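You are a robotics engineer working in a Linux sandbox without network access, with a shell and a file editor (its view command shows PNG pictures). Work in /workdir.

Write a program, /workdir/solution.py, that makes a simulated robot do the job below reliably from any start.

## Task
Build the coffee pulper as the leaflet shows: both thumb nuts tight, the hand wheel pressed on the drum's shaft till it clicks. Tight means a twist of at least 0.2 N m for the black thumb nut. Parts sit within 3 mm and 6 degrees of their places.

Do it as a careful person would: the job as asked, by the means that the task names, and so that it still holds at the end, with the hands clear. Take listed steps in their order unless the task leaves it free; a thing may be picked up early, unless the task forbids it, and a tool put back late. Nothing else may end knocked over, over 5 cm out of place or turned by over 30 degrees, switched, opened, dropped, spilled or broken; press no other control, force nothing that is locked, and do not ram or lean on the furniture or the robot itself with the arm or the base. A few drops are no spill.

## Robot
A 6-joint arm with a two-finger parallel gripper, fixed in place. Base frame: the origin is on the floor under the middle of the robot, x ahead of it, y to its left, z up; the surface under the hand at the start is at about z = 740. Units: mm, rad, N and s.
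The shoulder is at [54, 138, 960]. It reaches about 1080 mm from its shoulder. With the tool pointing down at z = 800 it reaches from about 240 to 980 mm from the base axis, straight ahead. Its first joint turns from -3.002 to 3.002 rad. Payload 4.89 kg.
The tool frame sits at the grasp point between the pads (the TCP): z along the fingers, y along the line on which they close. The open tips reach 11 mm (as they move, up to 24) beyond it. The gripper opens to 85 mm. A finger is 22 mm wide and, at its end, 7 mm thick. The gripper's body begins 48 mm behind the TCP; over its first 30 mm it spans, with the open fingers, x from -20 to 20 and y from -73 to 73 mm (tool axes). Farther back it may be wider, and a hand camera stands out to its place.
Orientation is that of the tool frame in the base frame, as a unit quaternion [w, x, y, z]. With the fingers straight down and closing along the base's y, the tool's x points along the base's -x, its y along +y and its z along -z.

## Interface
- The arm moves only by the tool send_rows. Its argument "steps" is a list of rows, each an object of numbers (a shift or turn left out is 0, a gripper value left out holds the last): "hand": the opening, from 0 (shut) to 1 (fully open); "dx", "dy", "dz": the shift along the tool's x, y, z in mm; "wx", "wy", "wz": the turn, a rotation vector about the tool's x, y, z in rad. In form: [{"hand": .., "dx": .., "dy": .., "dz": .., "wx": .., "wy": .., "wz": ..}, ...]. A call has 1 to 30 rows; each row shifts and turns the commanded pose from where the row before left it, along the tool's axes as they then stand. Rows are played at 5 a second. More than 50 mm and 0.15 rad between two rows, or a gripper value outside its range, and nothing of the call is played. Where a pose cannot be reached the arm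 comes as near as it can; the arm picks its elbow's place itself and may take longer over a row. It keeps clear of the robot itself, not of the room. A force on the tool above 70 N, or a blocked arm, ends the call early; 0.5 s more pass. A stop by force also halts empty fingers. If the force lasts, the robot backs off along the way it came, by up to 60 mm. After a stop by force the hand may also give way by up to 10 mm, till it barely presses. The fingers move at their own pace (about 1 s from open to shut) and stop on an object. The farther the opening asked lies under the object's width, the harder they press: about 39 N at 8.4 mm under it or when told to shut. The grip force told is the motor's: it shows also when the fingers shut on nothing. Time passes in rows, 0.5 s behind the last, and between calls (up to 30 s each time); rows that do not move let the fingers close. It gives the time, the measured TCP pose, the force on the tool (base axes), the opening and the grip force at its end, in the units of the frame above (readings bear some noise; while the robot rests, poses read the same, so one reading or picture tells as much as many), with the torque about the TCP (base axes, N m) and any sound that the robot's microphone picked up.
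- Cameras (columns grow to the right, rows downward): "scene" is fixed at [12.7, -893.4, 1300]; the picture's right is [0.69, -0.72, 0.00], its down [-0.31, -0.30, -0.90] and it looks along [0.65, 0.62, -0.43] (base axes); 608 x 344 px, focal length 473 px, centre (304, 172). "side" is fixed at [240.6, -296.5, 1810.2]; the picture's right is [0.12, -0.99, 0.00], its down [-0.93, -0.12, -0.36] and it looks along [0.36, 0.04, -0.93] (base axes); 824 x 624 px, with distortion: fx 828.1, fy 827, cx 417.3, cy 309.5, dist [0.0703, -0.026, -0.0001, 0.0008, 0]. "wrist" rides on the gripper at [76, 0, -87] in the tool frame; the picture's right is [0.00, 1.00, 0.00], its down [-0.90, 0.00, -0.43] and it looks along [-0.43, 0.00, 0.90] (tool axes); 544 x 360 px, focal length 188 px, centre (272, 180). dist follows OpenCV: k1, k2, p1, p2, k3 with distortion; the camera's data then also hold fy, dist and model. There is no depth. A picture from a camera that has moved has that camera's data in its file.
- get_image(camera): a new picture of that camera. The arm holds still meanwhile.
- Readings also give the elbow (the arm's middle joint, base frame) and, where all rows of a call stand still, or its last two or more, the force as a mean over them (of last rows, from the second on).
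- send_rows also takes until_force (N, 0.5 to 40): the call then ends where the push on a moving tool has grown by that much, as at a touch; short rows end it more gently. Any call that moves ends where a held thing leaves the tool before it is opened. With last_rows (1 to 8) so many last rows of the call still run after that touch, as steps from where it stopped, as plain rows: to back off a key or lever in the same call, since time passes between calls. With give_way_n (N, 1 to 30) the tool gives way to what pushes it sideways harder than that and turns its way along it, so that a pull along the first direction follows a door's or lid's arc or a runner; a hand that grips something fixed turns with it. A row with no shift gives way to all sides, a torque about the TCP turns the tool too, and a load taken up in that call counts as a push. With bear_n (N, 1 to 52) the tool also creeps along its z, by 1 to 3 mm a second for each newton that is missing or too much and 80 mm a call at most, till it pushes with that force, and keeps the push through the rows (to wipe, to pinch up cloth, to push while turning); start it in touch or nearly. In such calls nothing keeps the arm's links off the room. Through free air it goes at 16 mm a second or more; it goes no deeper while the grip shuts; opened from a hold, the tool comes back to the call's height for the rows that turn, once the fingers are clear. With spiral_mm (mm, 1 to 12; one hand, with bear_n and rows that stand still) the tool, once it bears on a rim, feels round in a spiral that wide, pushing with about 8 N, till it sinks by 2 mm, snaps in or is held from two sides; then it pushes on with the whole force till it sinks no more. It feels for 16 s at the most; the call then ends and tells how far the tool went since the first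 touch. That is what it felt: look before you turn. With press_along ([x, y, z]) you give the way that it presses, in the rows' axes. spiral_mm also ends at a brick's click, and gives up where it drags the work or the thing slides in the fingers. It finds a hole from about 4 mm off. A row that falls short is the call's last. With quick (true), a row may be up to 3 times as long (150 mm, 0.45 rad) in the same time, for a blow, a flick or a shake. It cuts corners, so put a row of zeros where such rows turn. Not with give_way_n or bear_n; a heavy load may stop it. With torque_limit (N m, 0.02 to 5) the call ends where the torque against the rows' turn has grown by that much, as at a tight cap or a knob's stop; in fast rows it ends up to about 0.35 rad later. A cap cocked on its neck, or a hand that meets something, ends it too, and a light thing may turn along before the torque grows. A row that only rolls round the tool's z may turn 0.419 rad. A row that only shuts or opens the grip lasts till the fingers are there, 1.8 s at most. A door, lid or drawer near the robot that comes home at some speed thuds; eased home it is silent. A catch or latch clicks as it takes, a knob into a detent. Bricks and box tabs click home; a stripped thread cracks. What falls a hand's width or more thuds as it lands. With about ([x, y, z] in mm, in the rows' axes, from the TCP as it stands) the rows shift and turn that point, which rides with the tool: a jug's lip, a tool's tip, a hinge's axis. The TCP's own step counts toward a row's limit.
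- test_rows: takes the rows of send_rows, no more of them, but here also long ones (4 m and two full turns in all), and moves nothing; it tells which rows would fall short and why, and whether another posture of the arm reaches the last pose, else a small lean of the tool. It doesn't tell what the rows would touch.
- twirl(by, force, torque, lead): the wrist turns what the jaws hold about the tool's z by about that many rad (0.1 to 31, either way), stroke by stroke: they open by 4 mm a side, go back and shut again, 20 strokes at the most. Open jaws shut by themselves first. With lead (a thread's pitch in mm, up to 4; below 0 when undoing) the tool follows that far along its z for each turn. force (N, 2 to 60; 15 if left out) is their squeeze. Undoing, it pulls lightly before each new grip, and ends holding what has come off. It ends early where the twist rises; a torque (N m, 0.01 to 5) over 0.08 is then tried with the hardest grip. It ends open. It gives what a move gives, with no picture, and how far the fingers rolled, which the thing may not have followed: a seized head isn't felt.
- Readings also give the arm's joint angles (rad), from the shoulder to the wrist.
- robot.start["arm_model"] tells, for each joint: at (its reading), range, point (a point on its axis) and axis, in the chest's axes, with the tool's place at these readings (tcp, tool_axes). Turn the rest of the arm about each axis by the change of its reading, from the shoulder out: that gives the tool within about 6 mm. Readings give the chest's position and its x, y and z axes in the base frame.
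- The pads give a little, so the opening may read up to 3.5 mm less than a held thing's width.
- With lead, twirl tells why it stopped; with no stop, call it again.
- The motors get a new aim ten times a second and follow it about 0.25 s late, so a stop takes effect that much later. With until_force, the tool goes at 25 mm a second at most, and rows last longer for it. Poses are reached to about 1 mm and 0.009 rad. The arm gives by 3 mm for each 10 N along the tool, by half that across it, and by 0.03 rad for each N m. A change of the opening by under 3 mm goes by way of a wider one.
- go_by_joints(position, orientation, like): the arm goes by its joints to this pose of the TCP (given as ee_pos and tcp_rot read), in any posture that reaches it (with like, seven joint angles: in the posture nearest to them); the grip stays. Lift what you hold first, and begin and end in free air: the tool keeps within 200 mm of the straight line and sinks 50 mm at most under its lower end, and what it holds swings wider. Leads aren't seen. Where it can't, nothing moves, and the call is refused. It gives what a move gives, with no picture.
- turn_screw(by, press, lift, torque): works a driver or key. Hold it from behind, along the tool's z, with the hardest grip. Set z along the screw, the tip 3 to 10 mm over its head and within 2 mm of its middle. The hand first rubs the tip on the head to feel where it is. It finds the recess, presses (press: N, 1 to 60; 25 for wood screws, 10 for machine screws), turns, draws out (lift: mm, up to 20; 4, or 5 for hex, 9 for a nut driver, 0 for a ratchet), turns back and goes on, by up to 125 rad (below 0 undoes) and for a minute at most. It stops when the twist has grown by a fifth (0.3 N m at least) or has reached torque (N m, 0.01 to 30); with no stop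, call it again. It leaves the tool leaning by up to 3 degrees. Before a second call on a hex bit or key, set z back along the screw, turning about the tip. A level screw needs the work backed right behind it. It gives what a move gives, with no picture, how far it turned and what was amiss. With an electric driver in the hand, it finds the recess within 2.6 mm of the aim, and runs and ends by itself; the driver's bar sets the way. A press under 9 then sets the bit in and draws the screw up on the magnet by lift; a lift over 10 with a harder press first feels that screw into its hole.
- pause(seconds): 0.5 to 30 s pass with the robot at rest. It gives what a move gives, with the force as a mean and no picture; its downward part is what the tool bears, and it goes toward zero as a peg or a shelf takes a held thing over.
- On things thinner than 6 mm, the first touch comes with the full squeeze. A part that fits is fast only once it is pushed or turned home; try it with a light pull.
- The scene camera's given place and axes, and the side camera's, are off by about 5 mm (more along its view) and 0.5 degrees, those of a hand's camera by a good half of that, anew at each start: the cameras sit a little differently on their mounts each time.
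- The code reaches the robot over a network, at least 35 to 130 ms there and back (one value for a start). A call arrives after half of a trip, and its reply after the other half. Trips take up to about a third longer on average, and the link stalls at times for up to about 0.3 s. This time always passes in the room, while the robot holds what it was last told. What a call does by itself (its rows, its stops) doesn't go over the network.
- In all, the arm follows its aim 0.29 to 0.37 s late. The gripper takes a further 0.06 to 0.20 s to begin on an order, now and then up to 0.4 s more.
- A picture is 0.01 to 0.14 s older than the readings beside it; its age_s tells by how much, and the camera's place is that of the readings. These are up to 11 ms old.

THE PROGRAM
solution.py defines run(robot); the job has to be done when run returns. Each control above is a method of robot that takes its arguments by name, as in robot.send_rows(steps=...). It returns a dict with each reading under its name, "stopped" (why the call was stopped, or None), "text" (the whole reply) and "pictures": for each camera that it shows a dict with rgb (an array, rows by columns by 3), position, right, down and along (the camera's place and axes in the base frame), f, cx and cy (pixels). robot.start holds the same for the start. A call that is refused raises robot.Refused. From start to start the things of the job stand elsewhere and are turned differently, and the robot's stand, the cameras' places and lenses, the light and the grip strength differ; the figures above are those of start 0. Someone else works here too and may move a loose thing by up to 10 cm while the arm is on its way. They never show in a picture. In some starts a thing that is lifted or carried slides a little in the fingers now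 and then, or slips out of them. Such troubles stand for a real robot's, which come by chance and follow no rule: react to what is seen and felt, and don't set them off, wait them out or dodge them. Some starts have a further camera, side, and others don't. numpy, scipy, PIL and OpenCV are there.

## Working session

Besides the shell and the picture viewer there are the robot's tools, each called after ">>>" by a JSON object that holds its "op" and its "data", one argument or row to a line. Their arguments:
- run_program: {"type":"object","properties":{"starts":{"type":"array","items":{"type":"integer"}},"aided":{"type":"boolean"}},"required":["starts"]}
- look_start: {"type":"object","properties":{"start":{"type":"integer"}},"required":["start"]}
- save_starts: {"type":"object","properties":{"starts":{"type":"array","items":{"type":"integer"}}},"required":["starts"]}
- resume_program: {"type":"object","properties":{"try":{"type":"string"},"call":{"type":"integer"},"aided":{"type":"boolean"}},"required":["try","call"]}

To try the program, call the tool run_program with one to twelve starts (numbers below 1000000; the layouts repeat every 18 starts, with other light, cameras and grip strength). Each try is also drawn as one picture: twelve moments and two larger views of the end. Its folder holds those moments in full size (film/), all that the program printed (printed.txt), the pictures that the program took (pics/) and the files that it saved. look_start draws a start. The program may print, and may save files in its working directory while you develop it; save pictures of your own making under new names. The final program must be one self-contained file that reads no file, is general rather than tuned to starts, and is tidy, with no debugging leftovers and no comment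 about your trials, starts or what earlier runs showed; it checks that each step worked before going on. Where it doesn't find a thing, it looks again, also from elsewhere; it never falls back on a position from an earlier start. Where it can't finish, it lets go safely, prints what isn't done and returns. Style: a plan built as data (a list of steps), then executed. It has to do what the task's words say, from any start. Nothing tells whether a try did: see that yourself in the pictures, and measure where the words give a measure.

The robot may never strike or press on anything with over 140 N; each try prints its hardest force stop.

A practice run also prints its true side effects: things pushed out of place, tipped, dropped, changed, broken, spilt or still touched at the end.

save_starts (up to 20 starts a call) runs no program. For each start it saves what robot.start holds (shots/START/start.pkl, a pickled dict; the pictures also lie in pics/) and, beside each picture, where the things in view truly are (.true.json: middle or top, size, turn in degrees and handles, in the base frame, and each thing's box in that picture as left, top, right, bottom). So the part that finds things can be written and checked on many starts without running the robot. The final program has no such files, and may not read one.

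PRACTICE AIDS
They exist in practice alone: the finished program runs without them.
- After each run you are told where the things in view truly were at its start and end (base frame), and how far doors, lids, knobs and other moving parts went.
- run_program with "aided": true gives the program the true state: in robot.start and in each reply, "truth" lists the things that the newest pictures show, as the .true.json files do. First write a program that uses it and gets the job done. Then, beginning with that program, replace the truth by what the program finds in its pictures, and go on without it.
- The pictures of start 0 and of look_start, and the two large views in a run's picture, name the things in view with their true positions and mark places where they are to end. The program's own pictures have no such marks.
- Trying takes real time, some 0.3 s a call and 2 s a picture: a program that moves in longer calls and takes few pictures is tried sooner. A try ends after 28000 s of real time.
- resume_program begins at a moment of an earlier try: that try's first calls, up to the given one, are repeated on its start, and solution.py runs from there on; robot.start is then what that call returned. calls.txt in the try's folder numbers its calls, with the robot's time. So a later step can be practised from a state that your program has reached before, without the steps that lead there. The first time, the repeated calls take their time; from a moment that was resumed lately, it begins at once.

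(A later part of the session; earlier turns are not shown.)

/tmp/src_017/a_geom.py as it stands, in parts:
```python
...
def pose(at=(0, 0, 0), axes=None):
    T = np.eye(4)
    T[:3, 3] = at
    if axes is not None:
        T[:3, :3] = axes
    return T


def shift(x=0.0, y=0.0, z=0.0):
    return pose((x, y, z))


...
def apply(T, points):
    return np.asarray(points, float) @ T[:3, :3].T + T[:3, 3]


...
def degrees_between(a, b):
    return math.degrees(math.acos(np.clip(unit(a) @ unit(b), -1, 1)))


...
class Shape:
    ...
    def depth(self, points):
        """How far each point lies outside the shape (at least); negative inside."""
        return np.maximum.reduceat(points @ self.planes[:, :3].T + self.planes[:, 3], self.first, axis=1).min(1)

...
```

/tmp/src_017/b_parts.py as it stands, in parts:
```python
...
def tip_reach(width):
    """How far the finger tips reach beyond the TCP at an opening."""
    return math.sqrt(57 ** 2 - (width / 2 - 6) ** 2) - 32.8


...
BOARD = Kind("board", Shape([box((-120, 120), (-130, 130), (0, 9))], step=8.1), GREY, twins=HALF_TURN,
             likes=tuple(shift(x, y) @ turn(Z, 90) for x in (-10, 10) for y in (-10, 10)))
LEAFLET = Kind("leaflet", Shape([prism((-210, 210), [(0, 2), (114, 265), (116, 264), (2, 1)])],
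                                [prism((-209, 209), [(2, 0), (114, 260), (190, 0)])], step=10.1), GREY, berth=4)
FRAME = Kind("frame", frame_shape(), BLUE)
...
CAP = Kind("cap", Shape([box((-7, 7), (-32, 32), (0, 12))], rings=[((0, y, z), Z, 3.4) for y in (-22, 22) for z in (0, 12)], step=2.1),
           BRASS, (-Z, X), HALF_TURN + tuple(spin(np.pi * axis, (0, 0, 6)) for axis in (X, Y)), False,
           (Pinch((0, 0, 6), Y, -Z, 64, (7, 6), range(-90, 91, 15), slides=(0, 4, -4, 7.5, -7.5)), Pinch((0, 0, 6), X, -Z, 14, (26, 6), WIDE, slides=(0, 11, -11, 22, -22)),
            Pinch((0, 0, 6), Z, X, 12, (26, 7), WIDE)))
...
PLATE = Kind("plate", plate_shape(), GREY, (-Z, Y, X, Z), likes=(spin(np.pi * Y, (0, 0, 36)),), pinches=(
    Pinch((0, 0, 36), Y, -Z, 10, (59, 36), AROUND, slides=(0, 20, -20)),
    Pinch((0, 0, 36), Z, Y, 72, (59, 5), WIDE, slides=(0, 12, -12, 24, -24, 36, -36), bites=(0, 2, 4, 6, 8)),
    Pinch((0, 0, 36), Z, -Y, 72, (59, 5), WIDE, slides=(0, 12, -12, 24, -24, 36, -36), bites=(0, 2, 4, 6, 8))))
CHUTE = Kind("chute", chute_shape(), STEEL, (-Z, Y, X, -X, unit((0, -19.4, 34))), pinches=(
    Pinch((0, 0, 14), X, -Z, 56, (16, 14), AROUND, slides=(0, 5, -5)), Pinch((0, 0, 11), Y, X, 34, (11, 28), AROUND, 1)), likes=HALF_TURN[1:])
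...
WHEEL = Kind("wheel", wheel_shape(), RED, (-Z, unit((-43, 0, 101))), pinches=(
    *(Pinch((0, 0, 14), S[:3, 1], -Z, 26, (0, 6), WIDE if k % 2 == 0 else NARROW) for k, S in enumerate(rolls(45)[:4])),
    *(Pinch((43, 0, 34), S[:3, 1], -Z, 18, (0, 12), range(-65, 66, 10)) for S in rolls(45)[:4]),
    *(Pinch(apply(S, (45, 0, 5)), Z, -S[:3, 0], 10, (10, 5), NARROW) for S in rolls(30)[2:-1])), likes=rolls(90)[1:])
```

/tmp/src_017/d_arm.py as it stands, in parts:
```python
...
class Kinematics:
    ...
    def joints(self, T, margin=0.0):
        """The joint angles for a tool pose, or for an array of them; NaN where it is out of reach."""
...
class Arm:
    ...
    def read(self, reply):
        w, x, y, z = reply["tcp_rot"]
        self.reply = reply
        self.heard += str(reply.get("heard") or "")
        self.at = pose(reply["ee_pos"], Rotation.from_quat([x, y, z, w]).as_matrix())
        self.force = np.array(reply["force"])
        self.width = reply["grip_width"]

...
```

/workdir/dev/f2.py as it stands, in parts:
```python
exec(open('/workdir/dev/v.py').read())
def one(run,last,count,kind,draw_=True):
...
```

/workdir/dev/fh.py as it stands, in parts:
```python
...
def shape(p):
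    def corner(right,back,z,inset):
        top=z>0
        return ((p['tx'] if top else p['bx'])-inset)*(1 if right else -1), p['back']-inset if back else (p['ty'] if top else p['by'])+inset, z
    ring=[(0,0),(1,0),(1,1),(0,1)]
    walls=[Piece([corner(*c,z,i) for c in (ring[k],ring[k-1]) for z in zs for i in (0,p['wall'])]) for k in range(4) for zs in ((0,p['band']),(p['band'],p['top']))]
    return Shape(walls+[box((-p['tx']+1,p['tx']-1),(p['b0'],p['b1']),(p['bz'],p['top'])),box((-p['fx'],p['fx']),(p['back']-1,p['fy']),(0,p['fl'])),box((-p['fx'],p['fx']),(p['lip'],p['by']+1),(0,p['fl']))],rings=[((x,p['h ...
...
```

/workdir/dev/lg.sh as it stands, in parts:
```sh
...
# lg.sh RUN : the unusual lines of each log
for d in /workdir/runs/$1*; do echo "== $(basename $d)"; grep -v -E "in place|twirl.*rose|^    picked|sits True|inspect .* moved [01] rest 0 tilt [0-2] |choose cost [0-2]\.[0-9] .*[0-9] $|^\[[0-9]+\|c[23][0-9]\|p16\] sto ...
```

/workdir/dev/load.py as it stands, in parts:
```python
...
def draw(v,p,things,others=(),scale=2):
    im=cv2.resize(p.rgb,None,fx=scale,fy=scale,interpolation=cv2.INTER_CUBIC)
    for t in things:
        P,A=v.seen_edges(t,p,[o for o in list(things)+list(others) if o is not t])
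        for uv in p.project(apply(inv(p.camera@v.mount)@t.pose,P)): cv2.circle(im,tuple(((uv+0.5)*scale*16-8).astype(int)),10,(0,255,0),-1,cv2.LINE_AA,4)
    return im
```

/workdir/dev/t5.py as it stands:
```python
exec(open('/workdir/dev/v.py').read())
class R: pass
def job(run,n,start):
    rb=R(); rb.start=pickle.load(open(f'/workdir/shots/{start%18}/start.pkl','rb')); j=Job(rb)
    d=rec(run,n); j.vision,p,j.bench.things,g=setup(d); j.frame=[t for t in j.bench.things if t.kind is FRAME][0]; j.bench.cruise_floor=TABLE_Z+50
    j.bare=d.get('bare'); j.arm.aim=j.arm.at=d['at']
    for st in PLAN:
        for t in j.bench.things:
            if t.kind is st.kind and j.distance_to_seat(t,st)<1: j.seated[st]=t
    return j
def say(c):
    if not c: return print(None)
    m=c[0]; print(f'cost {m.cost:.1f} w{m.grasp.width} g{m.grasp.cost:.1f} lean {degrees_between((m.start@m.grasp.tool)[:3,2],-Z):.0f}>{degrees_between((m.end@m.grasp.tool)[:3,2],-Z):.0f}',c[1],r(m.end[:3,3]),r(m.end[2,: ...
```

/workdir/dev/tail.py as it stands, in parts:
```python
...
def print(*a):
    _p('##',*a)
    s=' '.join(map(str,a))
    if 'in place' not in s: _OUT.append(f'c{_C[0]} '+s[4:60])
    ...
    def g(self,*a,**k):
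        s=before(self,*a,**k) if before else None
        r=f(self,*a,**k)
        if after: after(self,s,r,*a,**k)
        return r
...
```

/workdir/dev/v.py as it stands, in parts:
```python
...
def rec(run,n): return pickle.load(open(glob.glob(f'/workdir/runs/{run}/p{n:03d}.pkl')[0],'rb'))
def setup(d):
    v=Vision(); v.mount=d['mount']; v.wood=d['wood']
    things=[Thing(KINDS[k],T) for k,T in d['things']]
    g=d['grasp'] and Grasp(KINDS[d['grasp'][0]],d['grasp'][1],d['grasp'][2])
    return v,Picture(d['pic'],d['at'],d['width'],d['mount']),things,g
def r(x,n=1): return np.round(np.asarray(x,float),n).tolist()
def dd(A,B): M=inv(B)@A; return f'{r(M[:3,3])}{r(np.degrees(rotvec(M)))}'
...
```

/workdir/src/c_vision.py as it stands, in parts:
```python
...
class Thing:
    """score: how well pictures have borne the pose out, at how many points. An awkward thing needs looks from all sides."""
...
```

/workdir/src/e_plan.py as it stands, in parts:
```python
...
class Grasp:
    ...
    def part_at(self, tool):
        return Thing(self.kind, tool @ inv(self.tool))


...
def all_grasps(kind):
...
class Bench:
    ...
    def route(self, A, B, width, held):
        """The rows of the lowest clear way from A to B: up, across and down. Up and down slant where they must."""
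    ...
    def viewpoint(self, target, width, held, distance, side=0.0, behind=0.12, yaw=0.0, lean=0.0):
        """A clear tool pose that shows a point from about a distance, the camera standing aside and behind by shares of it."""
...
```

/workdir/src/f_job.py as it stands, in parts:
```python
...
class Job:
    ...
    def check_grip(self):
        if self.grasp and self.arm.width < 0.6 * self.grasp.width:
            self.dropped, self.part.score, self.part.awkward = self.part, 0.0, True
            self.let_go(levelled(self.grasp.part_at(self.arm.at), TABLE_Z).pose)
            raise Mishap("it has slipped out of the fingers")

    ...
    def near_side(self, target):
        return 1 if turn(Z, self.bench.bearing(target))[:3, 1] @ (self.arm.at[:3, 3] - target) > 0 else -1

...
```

```bash
cd /workdir && for s in 3 14; do echo == $s; grep -v -E "in place|twirl.*rose|frame \[|stock|picked|tumbled\?|moved [01] rest 0 tilt 0 TRUE|RESULT|push.*True$|sits True|^    choose cost [0-3].* lean [0-9>]* $" runs/019_start$s/log.txt | sed -e 's/stopped in row [0-9]*: //; s/it sank and bears again, or is held from two sides/SPIRAL-sank/; s/the force on the tool changed by as much as was asked.*as the tool got/touch/; s/   ! send_rows/ !/; s/the held thing left the tool/LEFT/; s/ TUMBLED/ T/; s/it has slipped out of the fingers/SLIP/; s/|c[0-9]*|/|/' | uniq | cut -c1-110; done
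```

```text
== 3
[131|p21] DROP the drum [-7,-18,2]
 ! c65 136.2 LEFT   [-18,3,7] 0.1
## the drum: SLIP
[179|p28] inspect drum [328,596,841] 0.56 moved 81 rest 0 tilt 34 T TRUE[0,0,-1]t100
[276|p44] inspect drum [328,596,841] 0.57 moved 0 rest 0 tilt 26 T TRUE[0,0,-1]t100
    choose cost 1.9 w14 g1.0 lean 0>0 VIA [105,404,740]
 ! c194 400.2 LEFT   [0,1,0] 0.0
## the right bearing cap: SLIP
[432|p63] inspect cap [313,394,746] 0.57 moved 94 rest 0 tilt 0 T TRUE[-1,0,0]t0
[531|p80] inspect cap [312,394,746] 0.58 moved 0 rest 0 tilt 0 T TRUE[0,0,0]t0
[568|p82] DROP the right bearing cap [-18,-8,15]
## the right bearing cap: SLIP
[611|p89] inspect cap [294,575,840] 0.52 moved 95 rest 1 tilt 83 T TRUE[-1,0,0]t39
[709|p105] inspect cap [293,575,840] 0.55 moved 0 rest 1 tilt 84 T TRUE[0,0,0]t39
    choose cost 7.6 w64 g1.6 lean 62>45 
    p108 SLID [-0.2,0,2.7][0.2,0.2,-0.3] TRUE[1,1,0]t41 was TRUE[1,1,-3]t41
 ! c374 797.6    [-6,-16,5] 64.0
[858|p117] DROP the left bearing cap [7,31,20]
 ! c409 859.3  thud  [-1,1,0] 76.6
## the left bearing cap: SLIP
[899|p124] inspect cap [422,725,746] 0.59 moved 85 rest 0 tilt 0 T TRUE[0,0,0]t180
[1005|p141] inspect cap [422,725,746] 0.58 moved 0 rest 0 tilt 0 T TRUE[0,0,0]t180
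    choose cost 1.9 w14 g1.0 lean 0>0 VIA [105,404,740]
    p144 SLID [0.2,0,2.9][0,-1,0] TRUE[-1,0,1]t180 was TRUE[-1,0,-2]t180
[1145|p159] DROP the right thumb nut [23,45,7]
 ! c561 1146.0  thud  [0,0,0] 37.7
## the right thumb nut: SLIP
[1182|p166] inspect nut [355,496,752] 0.70 moved 0 rest 0 tilt 0 T TRUE[-1,0,0]t0
[1269|p182] inspect nut [355,496,752] 0.67 moved 0 rest 0 tilt 0 T TRUE[-1,0,0]t0
## the right thumb nut: the fingers did not get hold of it
[1873|p218] DROP the breast plate [-2,9,12]
## the breast plate: SLIP
[1910|p225] inspect plate [307,623,771] 0.39 moved 6 rest 0 tilt 9 T TRUE[-10,-2,66]t31
## the breast plate: the arm fell short
 ! c841 1974.9 LEFT   [0,1,1] 15.7
## the breast plate: LEFT; the commanded pose is now the measured one
## the breast plate: it is not where it was
## the breast plate: the arm fell short
## the breast plate: it is not where it was
## the breast plate: the arm fell short
[2387|p296] DROP the bean chute [-2,7,2]
## the bean chute: SLIP
## the bean chute: it is not where it was
## the bean chute: the arm fell short
[2694|p328] DROP the hopper [-9,16,11]
## the hopper: SLIP
[2750|p335] inspect hopper [156,530,787] 0.59 moved 188 rest 4 tilt 4 T TRUE[-1,0,-1]t71
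[2881|p352] inspect hopper [156,530,786] 0.54 moved 0 rest 4 tilt 4 T TRUE[-1,0,0]t71
    choose cost 2.6 w4.7 g2.0 lean 19>23 VIA [35,595,777]
[2949|p358] inspect hopper [6,598,787] 0.51 moved 4 rest 4 tilt 3 TRUE[0,0,-1]t71
 ! c1321 2983.4 LEFT   [1,0,0] 0.1
## the hopper: SLIP
[3017|p368] inspect hopper [197,791,787] 0.53 moved 215 rest 0 tilt 14 T TRUE[-1,0,0]t14
[3129|p384] inspect hopper [197,791,787] 0.59 moved 0 rest 0 tilt 13 T TRUE[-1,0,0]t14
 ! c1395 3184.8 LEFT   [0,0,1] 0.0
## the hopper: SLIP
[3218|p394] inspect hopper [151,636,779] 0.52 moved 148 rest 0 tilt 1 T TRUE[-1,1,-1]t0
[3333|p411] inspect hopper [151,637,778] 0.57 moved 1 rest 0 tilt 0 T TRUE[-1,0,0]t0
 ! c1472 3377.9 LEFT   [1,0,0] 0.0
## the hopper: SLIP
[3414|p421] inspect hopper [136,640,778] 0.51 moved 150 rest 0 tilt 0 T TRUE[-1,2,0]t0
[3517|p437] inspect hopper [136,641,778] 0.57 moved 1 rest 0 tilt 0 T TRUE[-1,1,0]t0
 ! c1550 3563.8 LEFT   [0,1,0] 0.1
## the hopper: SLIP
[3597|p447] inspect hopper [193,713,778] 0.55 moved 150 rest 0 tilt 0 T TRUE[-1,1,0]t0
[3708|p464] inspect hopper [193,713,778] 0.60 moved 0 rest 0 tilt 0 T TRUE[-1,1,0]t0
    p467 SLID [-0.6,-0.2,2.7][-0.1,0.1,0.1] TRUE[0,0,0]t0 was TRUE[1,1,-3]t0
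 ! c1624 3752.4 LEFT   [0,0,0] 0.1
## the hopper: SLIP
 ! c1647 3790.9 LEFT thud  [0,0,0] 0.0
## the hand wheel: SLIP
[3826|p479] inspect wheel [407,495,772] 0.57 moved 84 rest 0 tilt 6 T TRUE[0,0,-1]t5
[3942|p495] inspect wheel [407,495,771] 0.60 moved 0 rest 0 tilt 6 T TRUE[0,0,0]t5
 ! c1726 4001.1 touch snap  [0,-1,0] 18.0
## Not done: the breast plate, the bean chute, the hopper
== 14
[149|p21] DROP the drum [-25,7,13]
## the drum: SLIP
[194|p28] inspect drum [574,-145,843] 0.49 moved 76 rest 0 tilt 87 T TRUE[-1,-1,-1]t100
[296|p44] inspect drum [574,-145,843] 0.52 moved 0 rest 0 tilt 77 T TRUE[-1,-1,-1]t100
[412|p56] DROP the right bearing cap [-37,9,22]
## the right bearing cap: SLIP
[457|p63] inspect cap [561,-115,848] 0.55 moved 103 rest 1 tilt 86 T TRUE[0,-1,-1]t14
[564|p80] inspect cap [561,-115,848] 0.59 moved 0 rest 1 tilt 86 T TRUE[0,-1,-1]t14
 ! c296 626.0 SPIRAL-sank   [0,0,1] 63.9
[679|p92] DROP the left bearing cap [-5,-1,23]
## the left bearing cap: SLIP
[723|p99] inspect cap [490,-237,747] 0.53 moved 96 rest 0 tilt 27 T TRUE[2,-3,-1]t180
[815|p115] inspect cap [491,-238,746] 0.50 moved 1 rest 0 tilt 23 T TRUE[1,-2,0]t180
    choose cost 4.3 w14 g2.7 lean 37>30 VIA [412,229,740]
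## the left bearing cap: the fingers did not get hold of it
## the left bearing cap: it is not where it was
[1131|p155] inspect cap [736,334,769] 0.36 moved 32 rest 0 tilt 66 T TRUE[-190,-416,57]t0
    choose cost 5.0 w64 g1.8 lean 39>30 
## the left bearing cap: the fingers did not get hold of it
## the left bearing cap: it is not where it was
[1388|p192] inspect cap [491,-237,746] 0.45 moved 143 rest 0 tilt 19 T TRUE[0,-2,0]t180
    choose cost 4.3 w14 g2.6 lean 23>15 VIA [412,229,740]
 ! c658 1422.4 LEFT   [0,-1,2] 0.1
## the left bearing cap: the fingers did not get hold of it
## the left bearing cap: it is not where it was
[1587|p218] DROP the right thumb nut [20,-19,6]
 ! c741 1589.1  thud  [0,0,0] 38.3
## the right thumb nut: SLIP
[1629|p225] inspect nut [473,42,752] 0.46 moved 123 rest 1 tilt 0 T TRUE[0,-1,0]t180
[1728|p241] inspect nut [473,42,752] 0.42 moved 0 rest 1 tilt 0 T TRUE[0,-1,0]t180
    choose cost 4.6 w14 g1.8 lean 30>60 VIA [352,-443,753]
[1829|p254] inspect nut [354,-431,753] 0.44 moved 2 rest 2 tilt 0 T TRUE[-1,-1,0]t90
    choose cost 4.0 w26 g1.4 lean 30>60 
 ! c868 1900.8 SPIRAL-sank   [1,0,0] 27.0
[2409|p276] DROP the breast plate [5,-4,8]
## the breast plate: SLIP
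[2447|p283] inspect plate [596,-132,832] 0.61 moved 57 rest 0 tilt 56 T TRUE[0,-1,0]t54
[2582|p300] inspect plate [596,-132,833] 0.62 moved 0 rest 0 tilt 55 T TRUE[0,-1,-1]t54
    choose cost 2.7 w72 g0.9 lean 51>30 VIA [383,-449,799]
[2660|p306] inspect plate [351,-426,800] 0.65 moved 5 rest 2 tilt 0 TRUE[-1,-1,-1]t90
 ! c1097 2677.7 LEFT   [0,0,1] 0.0
## the breast plate: the fingers did not get hold of it
## the breast plate: there is no place to look from
[2904|p339] inspect plate [351,-427,801] 0.66 moved 142 rest 1 tilt 90 TRUE[0,-1,-2]t90
## the breast plate: the fingers did not get hold of it
## the breast plate: it is not where it was
[3213|p379] inspect plate [612,233,744] 0.40 moved 2 rest 1 tilt 1 T TRUE[-261,-661,55]t90
    choose cost 5.0 w72 g2.5 lean 60>30 VIA [388,-351,799]
## the breast plate: the fingers did not get hold of it
[3295|p385] DROP the bean chute [17,10,5]
## the bean chute: SLIP
[3336|p392] inspect chute [624,-118,775] 0.50 moved 17 rest 0 tilt 10 T TRUE[0,0,-1]t10
[3462|p408] inspect chute [625,-118,775] 0.57 moved 0 rest 0 tilt 9 T TRUE[-1,0,-1]t10
 ! c1491 3554.2 SPIRAL-sank   [0,-2,0] 56.0
[3554|p412]  push TRUE[0,0,-1]t1 -> [0.9,-3.8,6.7] F [-2,0,0] False
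 ! c1510 3581.0 SPIRAL-sank   [0,0,0] 56.0
[3640|p426] inspect hopper [737,-350,778] 0.45 moved 1 rest 0 tilt 0 T TRUE[-1,-1,0]t0
[3691|p428] DROP the hopper [-43,-8,25]
## the hopper: SLIP
[3731|p435] inspect hopper [670,-105,787] 0.45 moved 116 rest 0 tilt 33 T TRUE[-1,0,-1]t34
[3874|p452] inspect hopper [670,-105,787] 0.51 moved 0 rest 0 tilt 33 T TRUE[-1,0,-1]t34
    p455 SLID [-1.3,0.9,0.1][-0.1,0,0.2] TRUE[1,-1,-2]t15 was TRUE[2,0,-2]t15
 ! c1650 3961.0 SPIRAL-sank   [1,0,1] 11.9
[3978|p459]  sits False 0.22/0.34 n1625 [1.8,5.9] TRUE[2,0,-3]t8
## the hopper: it does not sit right
[4096|p478] inspect hopper [572,-143,870] 0.46 moved 0 rest 0 tilt 8 T TRUE[0,-1,0]t8
[4189|p485]  sits False 0.19/0.28 n1630 [2.4,5.9] TRUE[3,-1,-3]t10
## the hopper: it does not sit right
[4322|p505] inspect hopper [573,-144,870] 0.46 moved 1 rest 0 tilt 10 T TRUE[0,-1,0]t10
[4457|p517] DROP the hand wheel [16,30,10]
## the hand wheel: SLIP
[4502|p524] inspect wheel [468,34,749] 0.45 moved 43 rest 1 tilt 7 T TRUE[-1,-1,-1]t153
[4616|p540] inspect wheel [468,33,749] 0.52 moved 1 rest 1 tilt 8 T TRUE[-1,0,-1]t153
    choose None
## the hand wheel: there is no way to grasp it
[4748|p557] inspect wheel [468,33,749] 0.52 moved 0 rest 1 tilt 8 T TRUE[-1,0,-1]t153
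    choose None
## the hand wheel: there is no way to grasp it
[4868|p573] inspect wheel [468,33,749] 0.51 moved 0 rest 1 tilt 8 T TRUE[-1,0,-1]t153
    choose None
## the hand wheel: there is no way to grasp it
[4989|p590] inspect wheel [468,33,749] 0.52 moved 0 rest 1 tilt 8 T TRUE[-1,0,-1]t153
    choose None
## the hand wheel: there is no way to grasp it
[5103|p606] inspect wheel [468,33,749] 0.52 moved 0 rest 1 tilt 8 T TRUE[-1,0,-1]t153
    choose None
## the hand wheel: there is no way to grasp it
[5231|p623] inspect wheel [468,33,749] 0.51 moved 0 rest 1 tilt 8 T TRUE[-1,0,-1]t153
    choose None
## the hand wheel: there is no way to grasp it
## Not done: the left bearing cap, the breast plate, the hand wheel
```

```bash
cd /workdir && OMP_NUM_THREADS=1 python - <<'EOF'
exec(open('/workdir/dev/v.py').read())
ims=[]
for run,n in (('019_start12',197),('019_start12',198),('019_start12',433),('019_start12',434),('019_start14',307),('019_start14',308),('019_start14',113),('019_start14',116),('019_start3',225)):
    d=rec(run,n); v,p,things,g=setup(d); th=[t for t in things if t.kind not in (BOARD,LEAFLET,FRAME)]+([g.part_at(d['at'])] if g else [])
    im=draw(v,p,th,scale=1); cv2.putText(im,f'{run[4:]} {n} c{d["call"]}',(5,18),0,0.6,(255,255,0),2); ims.append(im)
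cv2.imwrite('o.png',np.vstack([np.hstack(ims[i:i+3]) for i in (0,3,6)])[...,::-1])
EOF
sed -n '585,625p' runs/019_start12/calls.txt | awk '{printf "%s:%s%s ", $1,$2,($4=="get_image"?"I":"")}'; echo; sed -n '1231,1250p' runs/019_start12/calls.txt | awk '{printf "%s:%s%s ", $1,$2,($4=="get_image"?"I":"")}'; echo; grep -n -B3 -A2 "fell short" runs/019_start3/log.txt | cut -c1-150 | head -40
```

```text
585:1576.0 586:1578.3 587:1580.8 588:1583.4 589:1586.8 590:1586.8I 591:1590.4 592:1590.4I 593:1592.8 594:1592.9I 595:1595.4 596:1595.5I 597:1598.0 598:1598.1I 599:1600.7 600:1602.0 601:1603.0 602:1603.0I 603:1606.0 604:1606.1I 605:1609.0 606:1609.1I 607:1612.0 608:1613.4 609:1614.3 610:1614.4I 611:1617.4 612:1617.4I 613:1633.5 614:1633.6I 615:1635.2 616:1636.5 617:1641.3 618:1641.3I 619:1644.1 620:1644.2I 621:1647.0 622:1647.1I 623:1649.8 624:1649.9I 625:1652.6 
1231:2928.5I 1232:2936.4 1233:2936.6I 1234:2939.3 1235:2940.4 1236:2941.6 1237:2942.7 1238:2943.8 1239:2944.9 1240:2946.7 1241:2948.2 1242:2948.3I 1243:2950.8 1244:2957.8 1245:2959.8 1246:2961.1 1247:2965.6 1248:2967.1 1249:2974.1 1250:2975.4 
102-    p225 tumbled? plate 0.15 n1516 pics 7 [214,736,775] TRUE[83,-115,62]t31
103-[1910|c814|p225] inspect plate [307,623,771] 0.39 moved 6 rest 0 tilt 9 TUMBLED TRUE[-10,-2,66]t31
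104-[1956|c836|p234] stock  bare 201
105:## the breast plate: the arm fell short
106-   ! send_rows c841 1974.9 stopped in row 6: the held thing left the tool   [0,1,1] 15.7
107-## the breast plate: stopped in row 6: the held thing left the tool; the commanded pose is now the measured one
--
109-    p251 tumbled? plate 0.22 n1033 pics 7 [217,742,759] TRUE[62,-128,72]t29
110-## the breast plate: it is not where it was
111-[2118|c919|p261] stock pl[45,333,785]0.60 bare 200
112:## the breast plate: the arm fell short
113-[2184|c957|p271] stock pl[27,791,745]0.38 bare 188
114-    p281 tumbled? plate 0.15 n2036 pics 10 [46,824,781] TRUE[233,-210,50]t29
115-## the breast plate: it is not where it was
116-[2321|c1016|p291] stock pl[63,315,785]0.56 bare 201
117:## the breast plate: the arm fell short
118-RESULT the breast plate False
119-## the breast plate: in place
--
125-    p303 tumbled? chute 0.13 n1102 pics 7 [256,736,783] TRUE[-8,-122,-10]t7
126-## the bean chute: it is not where it was
127-[2508|c1107|p312] stock pl[1,381,788]0.38 ch[-58,286,777]0.38 bare 192
128:## the bean chute: the arm fell short
129-[2601|c1153|p323] stock pl[3,374,781]0.60 ch[83,276,769]0.41 bare 202
130:## the bean chute: the arm fell short
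131:## the bean chute: the arm fell short
132:## the bean chute: the arm fell short
133:## the bean chute: the arm fell short
134-RESULT the bean chute False
135-## the bean chute: in place
```

View /workdir/o.png

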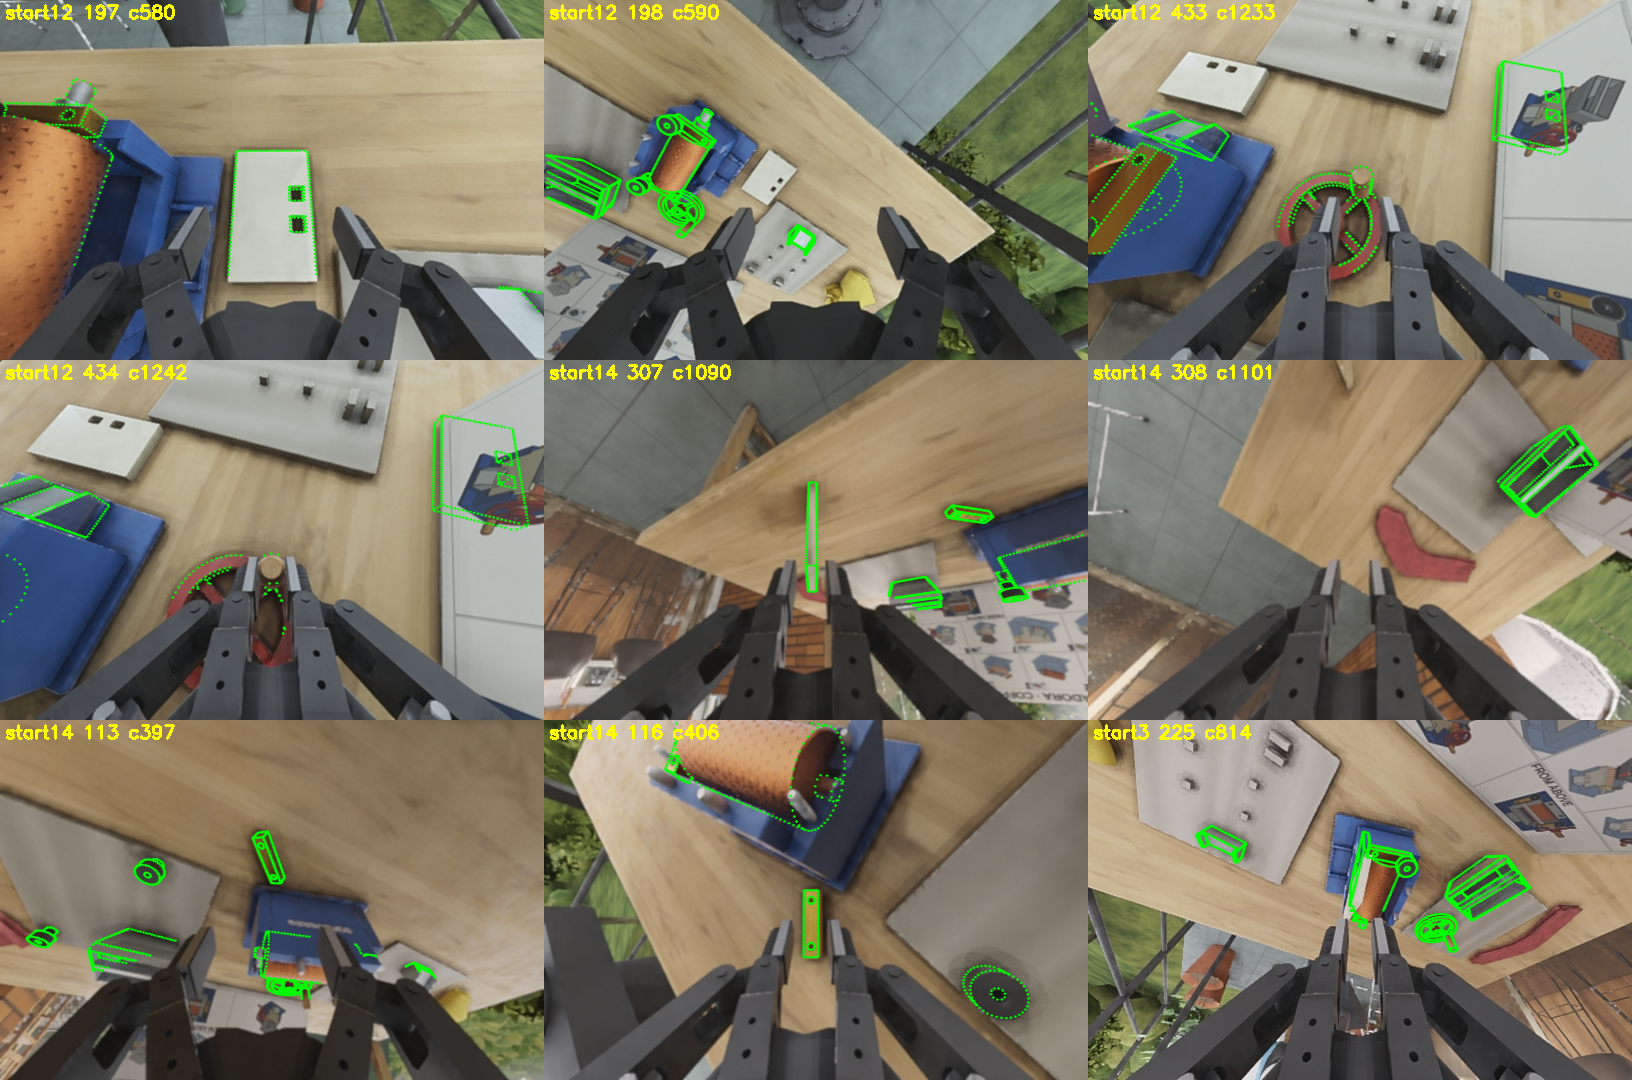

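```bash
cd /workdir && cat > /tmp/x.py <<'EOF'
exec(open('/workdir/dev/t5.py').read())
j=job('019_start12',434,12); d=rec('019_start12',434); v,p,things,g=setup(d); j.grasp=g
A=shift(z=30)@d['at']; j.arm.at=A
B=j.bench.viewpoint(j.frame.middle,18,g,220,0.7*j.near_side(j.frame.middle))
rows=j.bench.route(A,B,18,g)
for T in [A]+rows[::3]+[B]: print(r(T[:3,3],0),r(j.arm.kin.joints(T),2))
print(len(rows), r(rec('019_start12',435)['at'][:3,3]))
print(r(j.arm.kin.base[:3,3]))
# contact of all grasps
for k in (CAP,PLATE,CHUTE):
    bad=0
    for gr in all_grasps(k):
        pts=np.array([(x,y,tip_reach(gr.width)-z) for x in range(-10,11,2) for z in range(1,37,2) for y in (gr.width/2-1,)])
        bad+=(k.shape.depth(apply(gr.tool,pts))<0).sum()*4<60
    print(k.name,len(all_grasps(k)),bad)
EOF
OMP_NUM_THREADS=1 python /tmp/x.py; ls runs/019_start12 | grep -v pkl; ls runs/019_start12/film | head -20 | tr '\n' ' '
```

```text
[475.0, 619.0, 815.0] [0.59, 0.9, 1.18, 1.66, 0.89, 0.95]
[475.0, 619.0, 840.0] [0.59, 0.87, 1.17, 1.62, 0.89, 0.95]
[477.0, 606.0, 869.0] [0.58, 0.81, 1.19, 1.61, 0.94, 0.85]
[484.0, 565.0, 879.0] [0.57, 0.71, 1.31, 1.71, 1.09, 0.55]
[492.0, 522.0, 892.0] [0.56, 0.61, 1.42, 1.82, 1.23, 0.24]
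[500.0, 478.0, 907.0] [0.54, 0.5, 1.54, 1.92, 1.38, -0.07]
[507.0, 433.0, 925.0] [0.53, 0.4, 1.65, 2.02, 1.52, -0.37]
[509.0, 417.0, 932.0] [0.53, 0.36, 1.69, 2.06, 1.57, -0.47]
18 [575.6, 297.0, 1007.6]
[60.0, 0.2, 959.9]
cap 1190 132
plate 1980 728
chute 960 58
calls.txt
film
film.png
log.txt
pics
printed.txt
solution.py
00_0s.png 01_54s.png 02_144s.png 03_246s.png 04_391s.png 05_633s.png 06_1063s.png 07_1385s.png 08_1720s.png 09_2146s.png 10_2646s.png 11_3186s.png 
```

```bash
cd /workdir && cat > /tmp/x.py <<'EOF'
exec(open('/workdir/dev/t5.py').read())
for n in list(range(196,226,3))+list(range(420,436)):
    d=rec('019_start12',n); T=d['at']; print(n,d['call'],r(T[:3,3],0),'lean',r(degrees_between(T[:3,2],-Z),1),end=' | ')
d=rec('019_start12',433); w=[Thing(WHEEL,T) for k,T in d['things'] if k=='wheel'][0]
d4=rec('019_start12',434); g=setup(d4)[3]; print('\n',dd(d4['at'],w.pose@g.tool),dd(d['at'],w.pose@g.tool))
print(sorted(glob.glob('/workdir/runs/019_start12/pics/*'))[:4])
EOF
OMP_NUM_THREADS=1 python /tmp/x.py; grep -v -E "send_rows$|get_image$" runs/019_start12/calls.txt | head
```

```text
196 578 [248.0, 541.0, 883.0] lean 15.0 | 199 592 [440.0, 242.0, 1044.0] lean 0.1 | 202 598 [295.0, 540.0, 1044.0] lean 0.2 | 205 606 [380.0, 735.0, 1045.0] lean 0.2 | 208 614 [227.0, 285.0, 907.0] lean 0.3 | 211 622 [447.0, 608.0, 1045.0] lean 0.4 | 214 628 [30.0, 479.0, 1044.0] lean 0.4 | 217 634 [506.0, 175.0, 1043.0] lean 0.2 | 220 640 [390.0, 832.0, 876.0] lean 0.3 | 223 648 [478.0, 871.0, 976.0] lean 20.1 | 420 1191 [439.0, 383.0, 1018.0] lean 0.5 | 421 1193 [264.0, 498.0, 1017.0] lean 0.5 | 422 1195 [407.0, 523.0, 1016.0] lean 0.5 | 423 1197 [342.0, 468.0, 955.0] lean 9.7 | 424 1202 [347.0, 464.0, 910.0] lean 9.7 | 425 1207 [249.0, 582.0, 932.0] lean 0.4 | 426 1209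 [354.0, 457.0, 947.0] lean 0.3 | 427 1221 [285.0, 498.0, 986.0] lean 0.3 | 428 1223 [436.0, 399.0, 986.0] lean 0.3 | 429 1225 [408.0, 520.0, 986.0] lean 0.3 | 430 1227 [399.0, 636.0, 886.0] lean 0.3 | 431 1229 [550.0, 528.0, 885.0] lean 0.3 | 432 1231 [525.0, 654.0, 886.0] lean 0.3 | 433 1233 [502.0, 603.0, 817.0] lean 44.8 | 434 1242 [475.0, 619.0, 785.0] lean 44.8 | 435 1253 [576.0, 297.0, 1008.0] lean 15.1 | 
 [-0.3, 0.2, -0.3][0.4, -0.2, 0.1] [0.2, -0.5, -44.9][0.3, -0.2, 0.1]
['/workdir/runs/019_start12/pics/000_scene.json', '/workdir/runs/019_start12/pics/000_scene.png', '/workdir/runs/019_start12/pics/000_side.json', '/workdir/runs/019_start12/pics/000_side.png']
52 125.5 s pause
158 354.9 s pause
264 577.1 s pause
368 800.9 s pause
457 1063.0 s twirl
458 1126.3 s twirl
459 1162.5 s twirl
496 1285.9 s twirl
497 1348.9 s twirl
498 1385.2 s twirl
```

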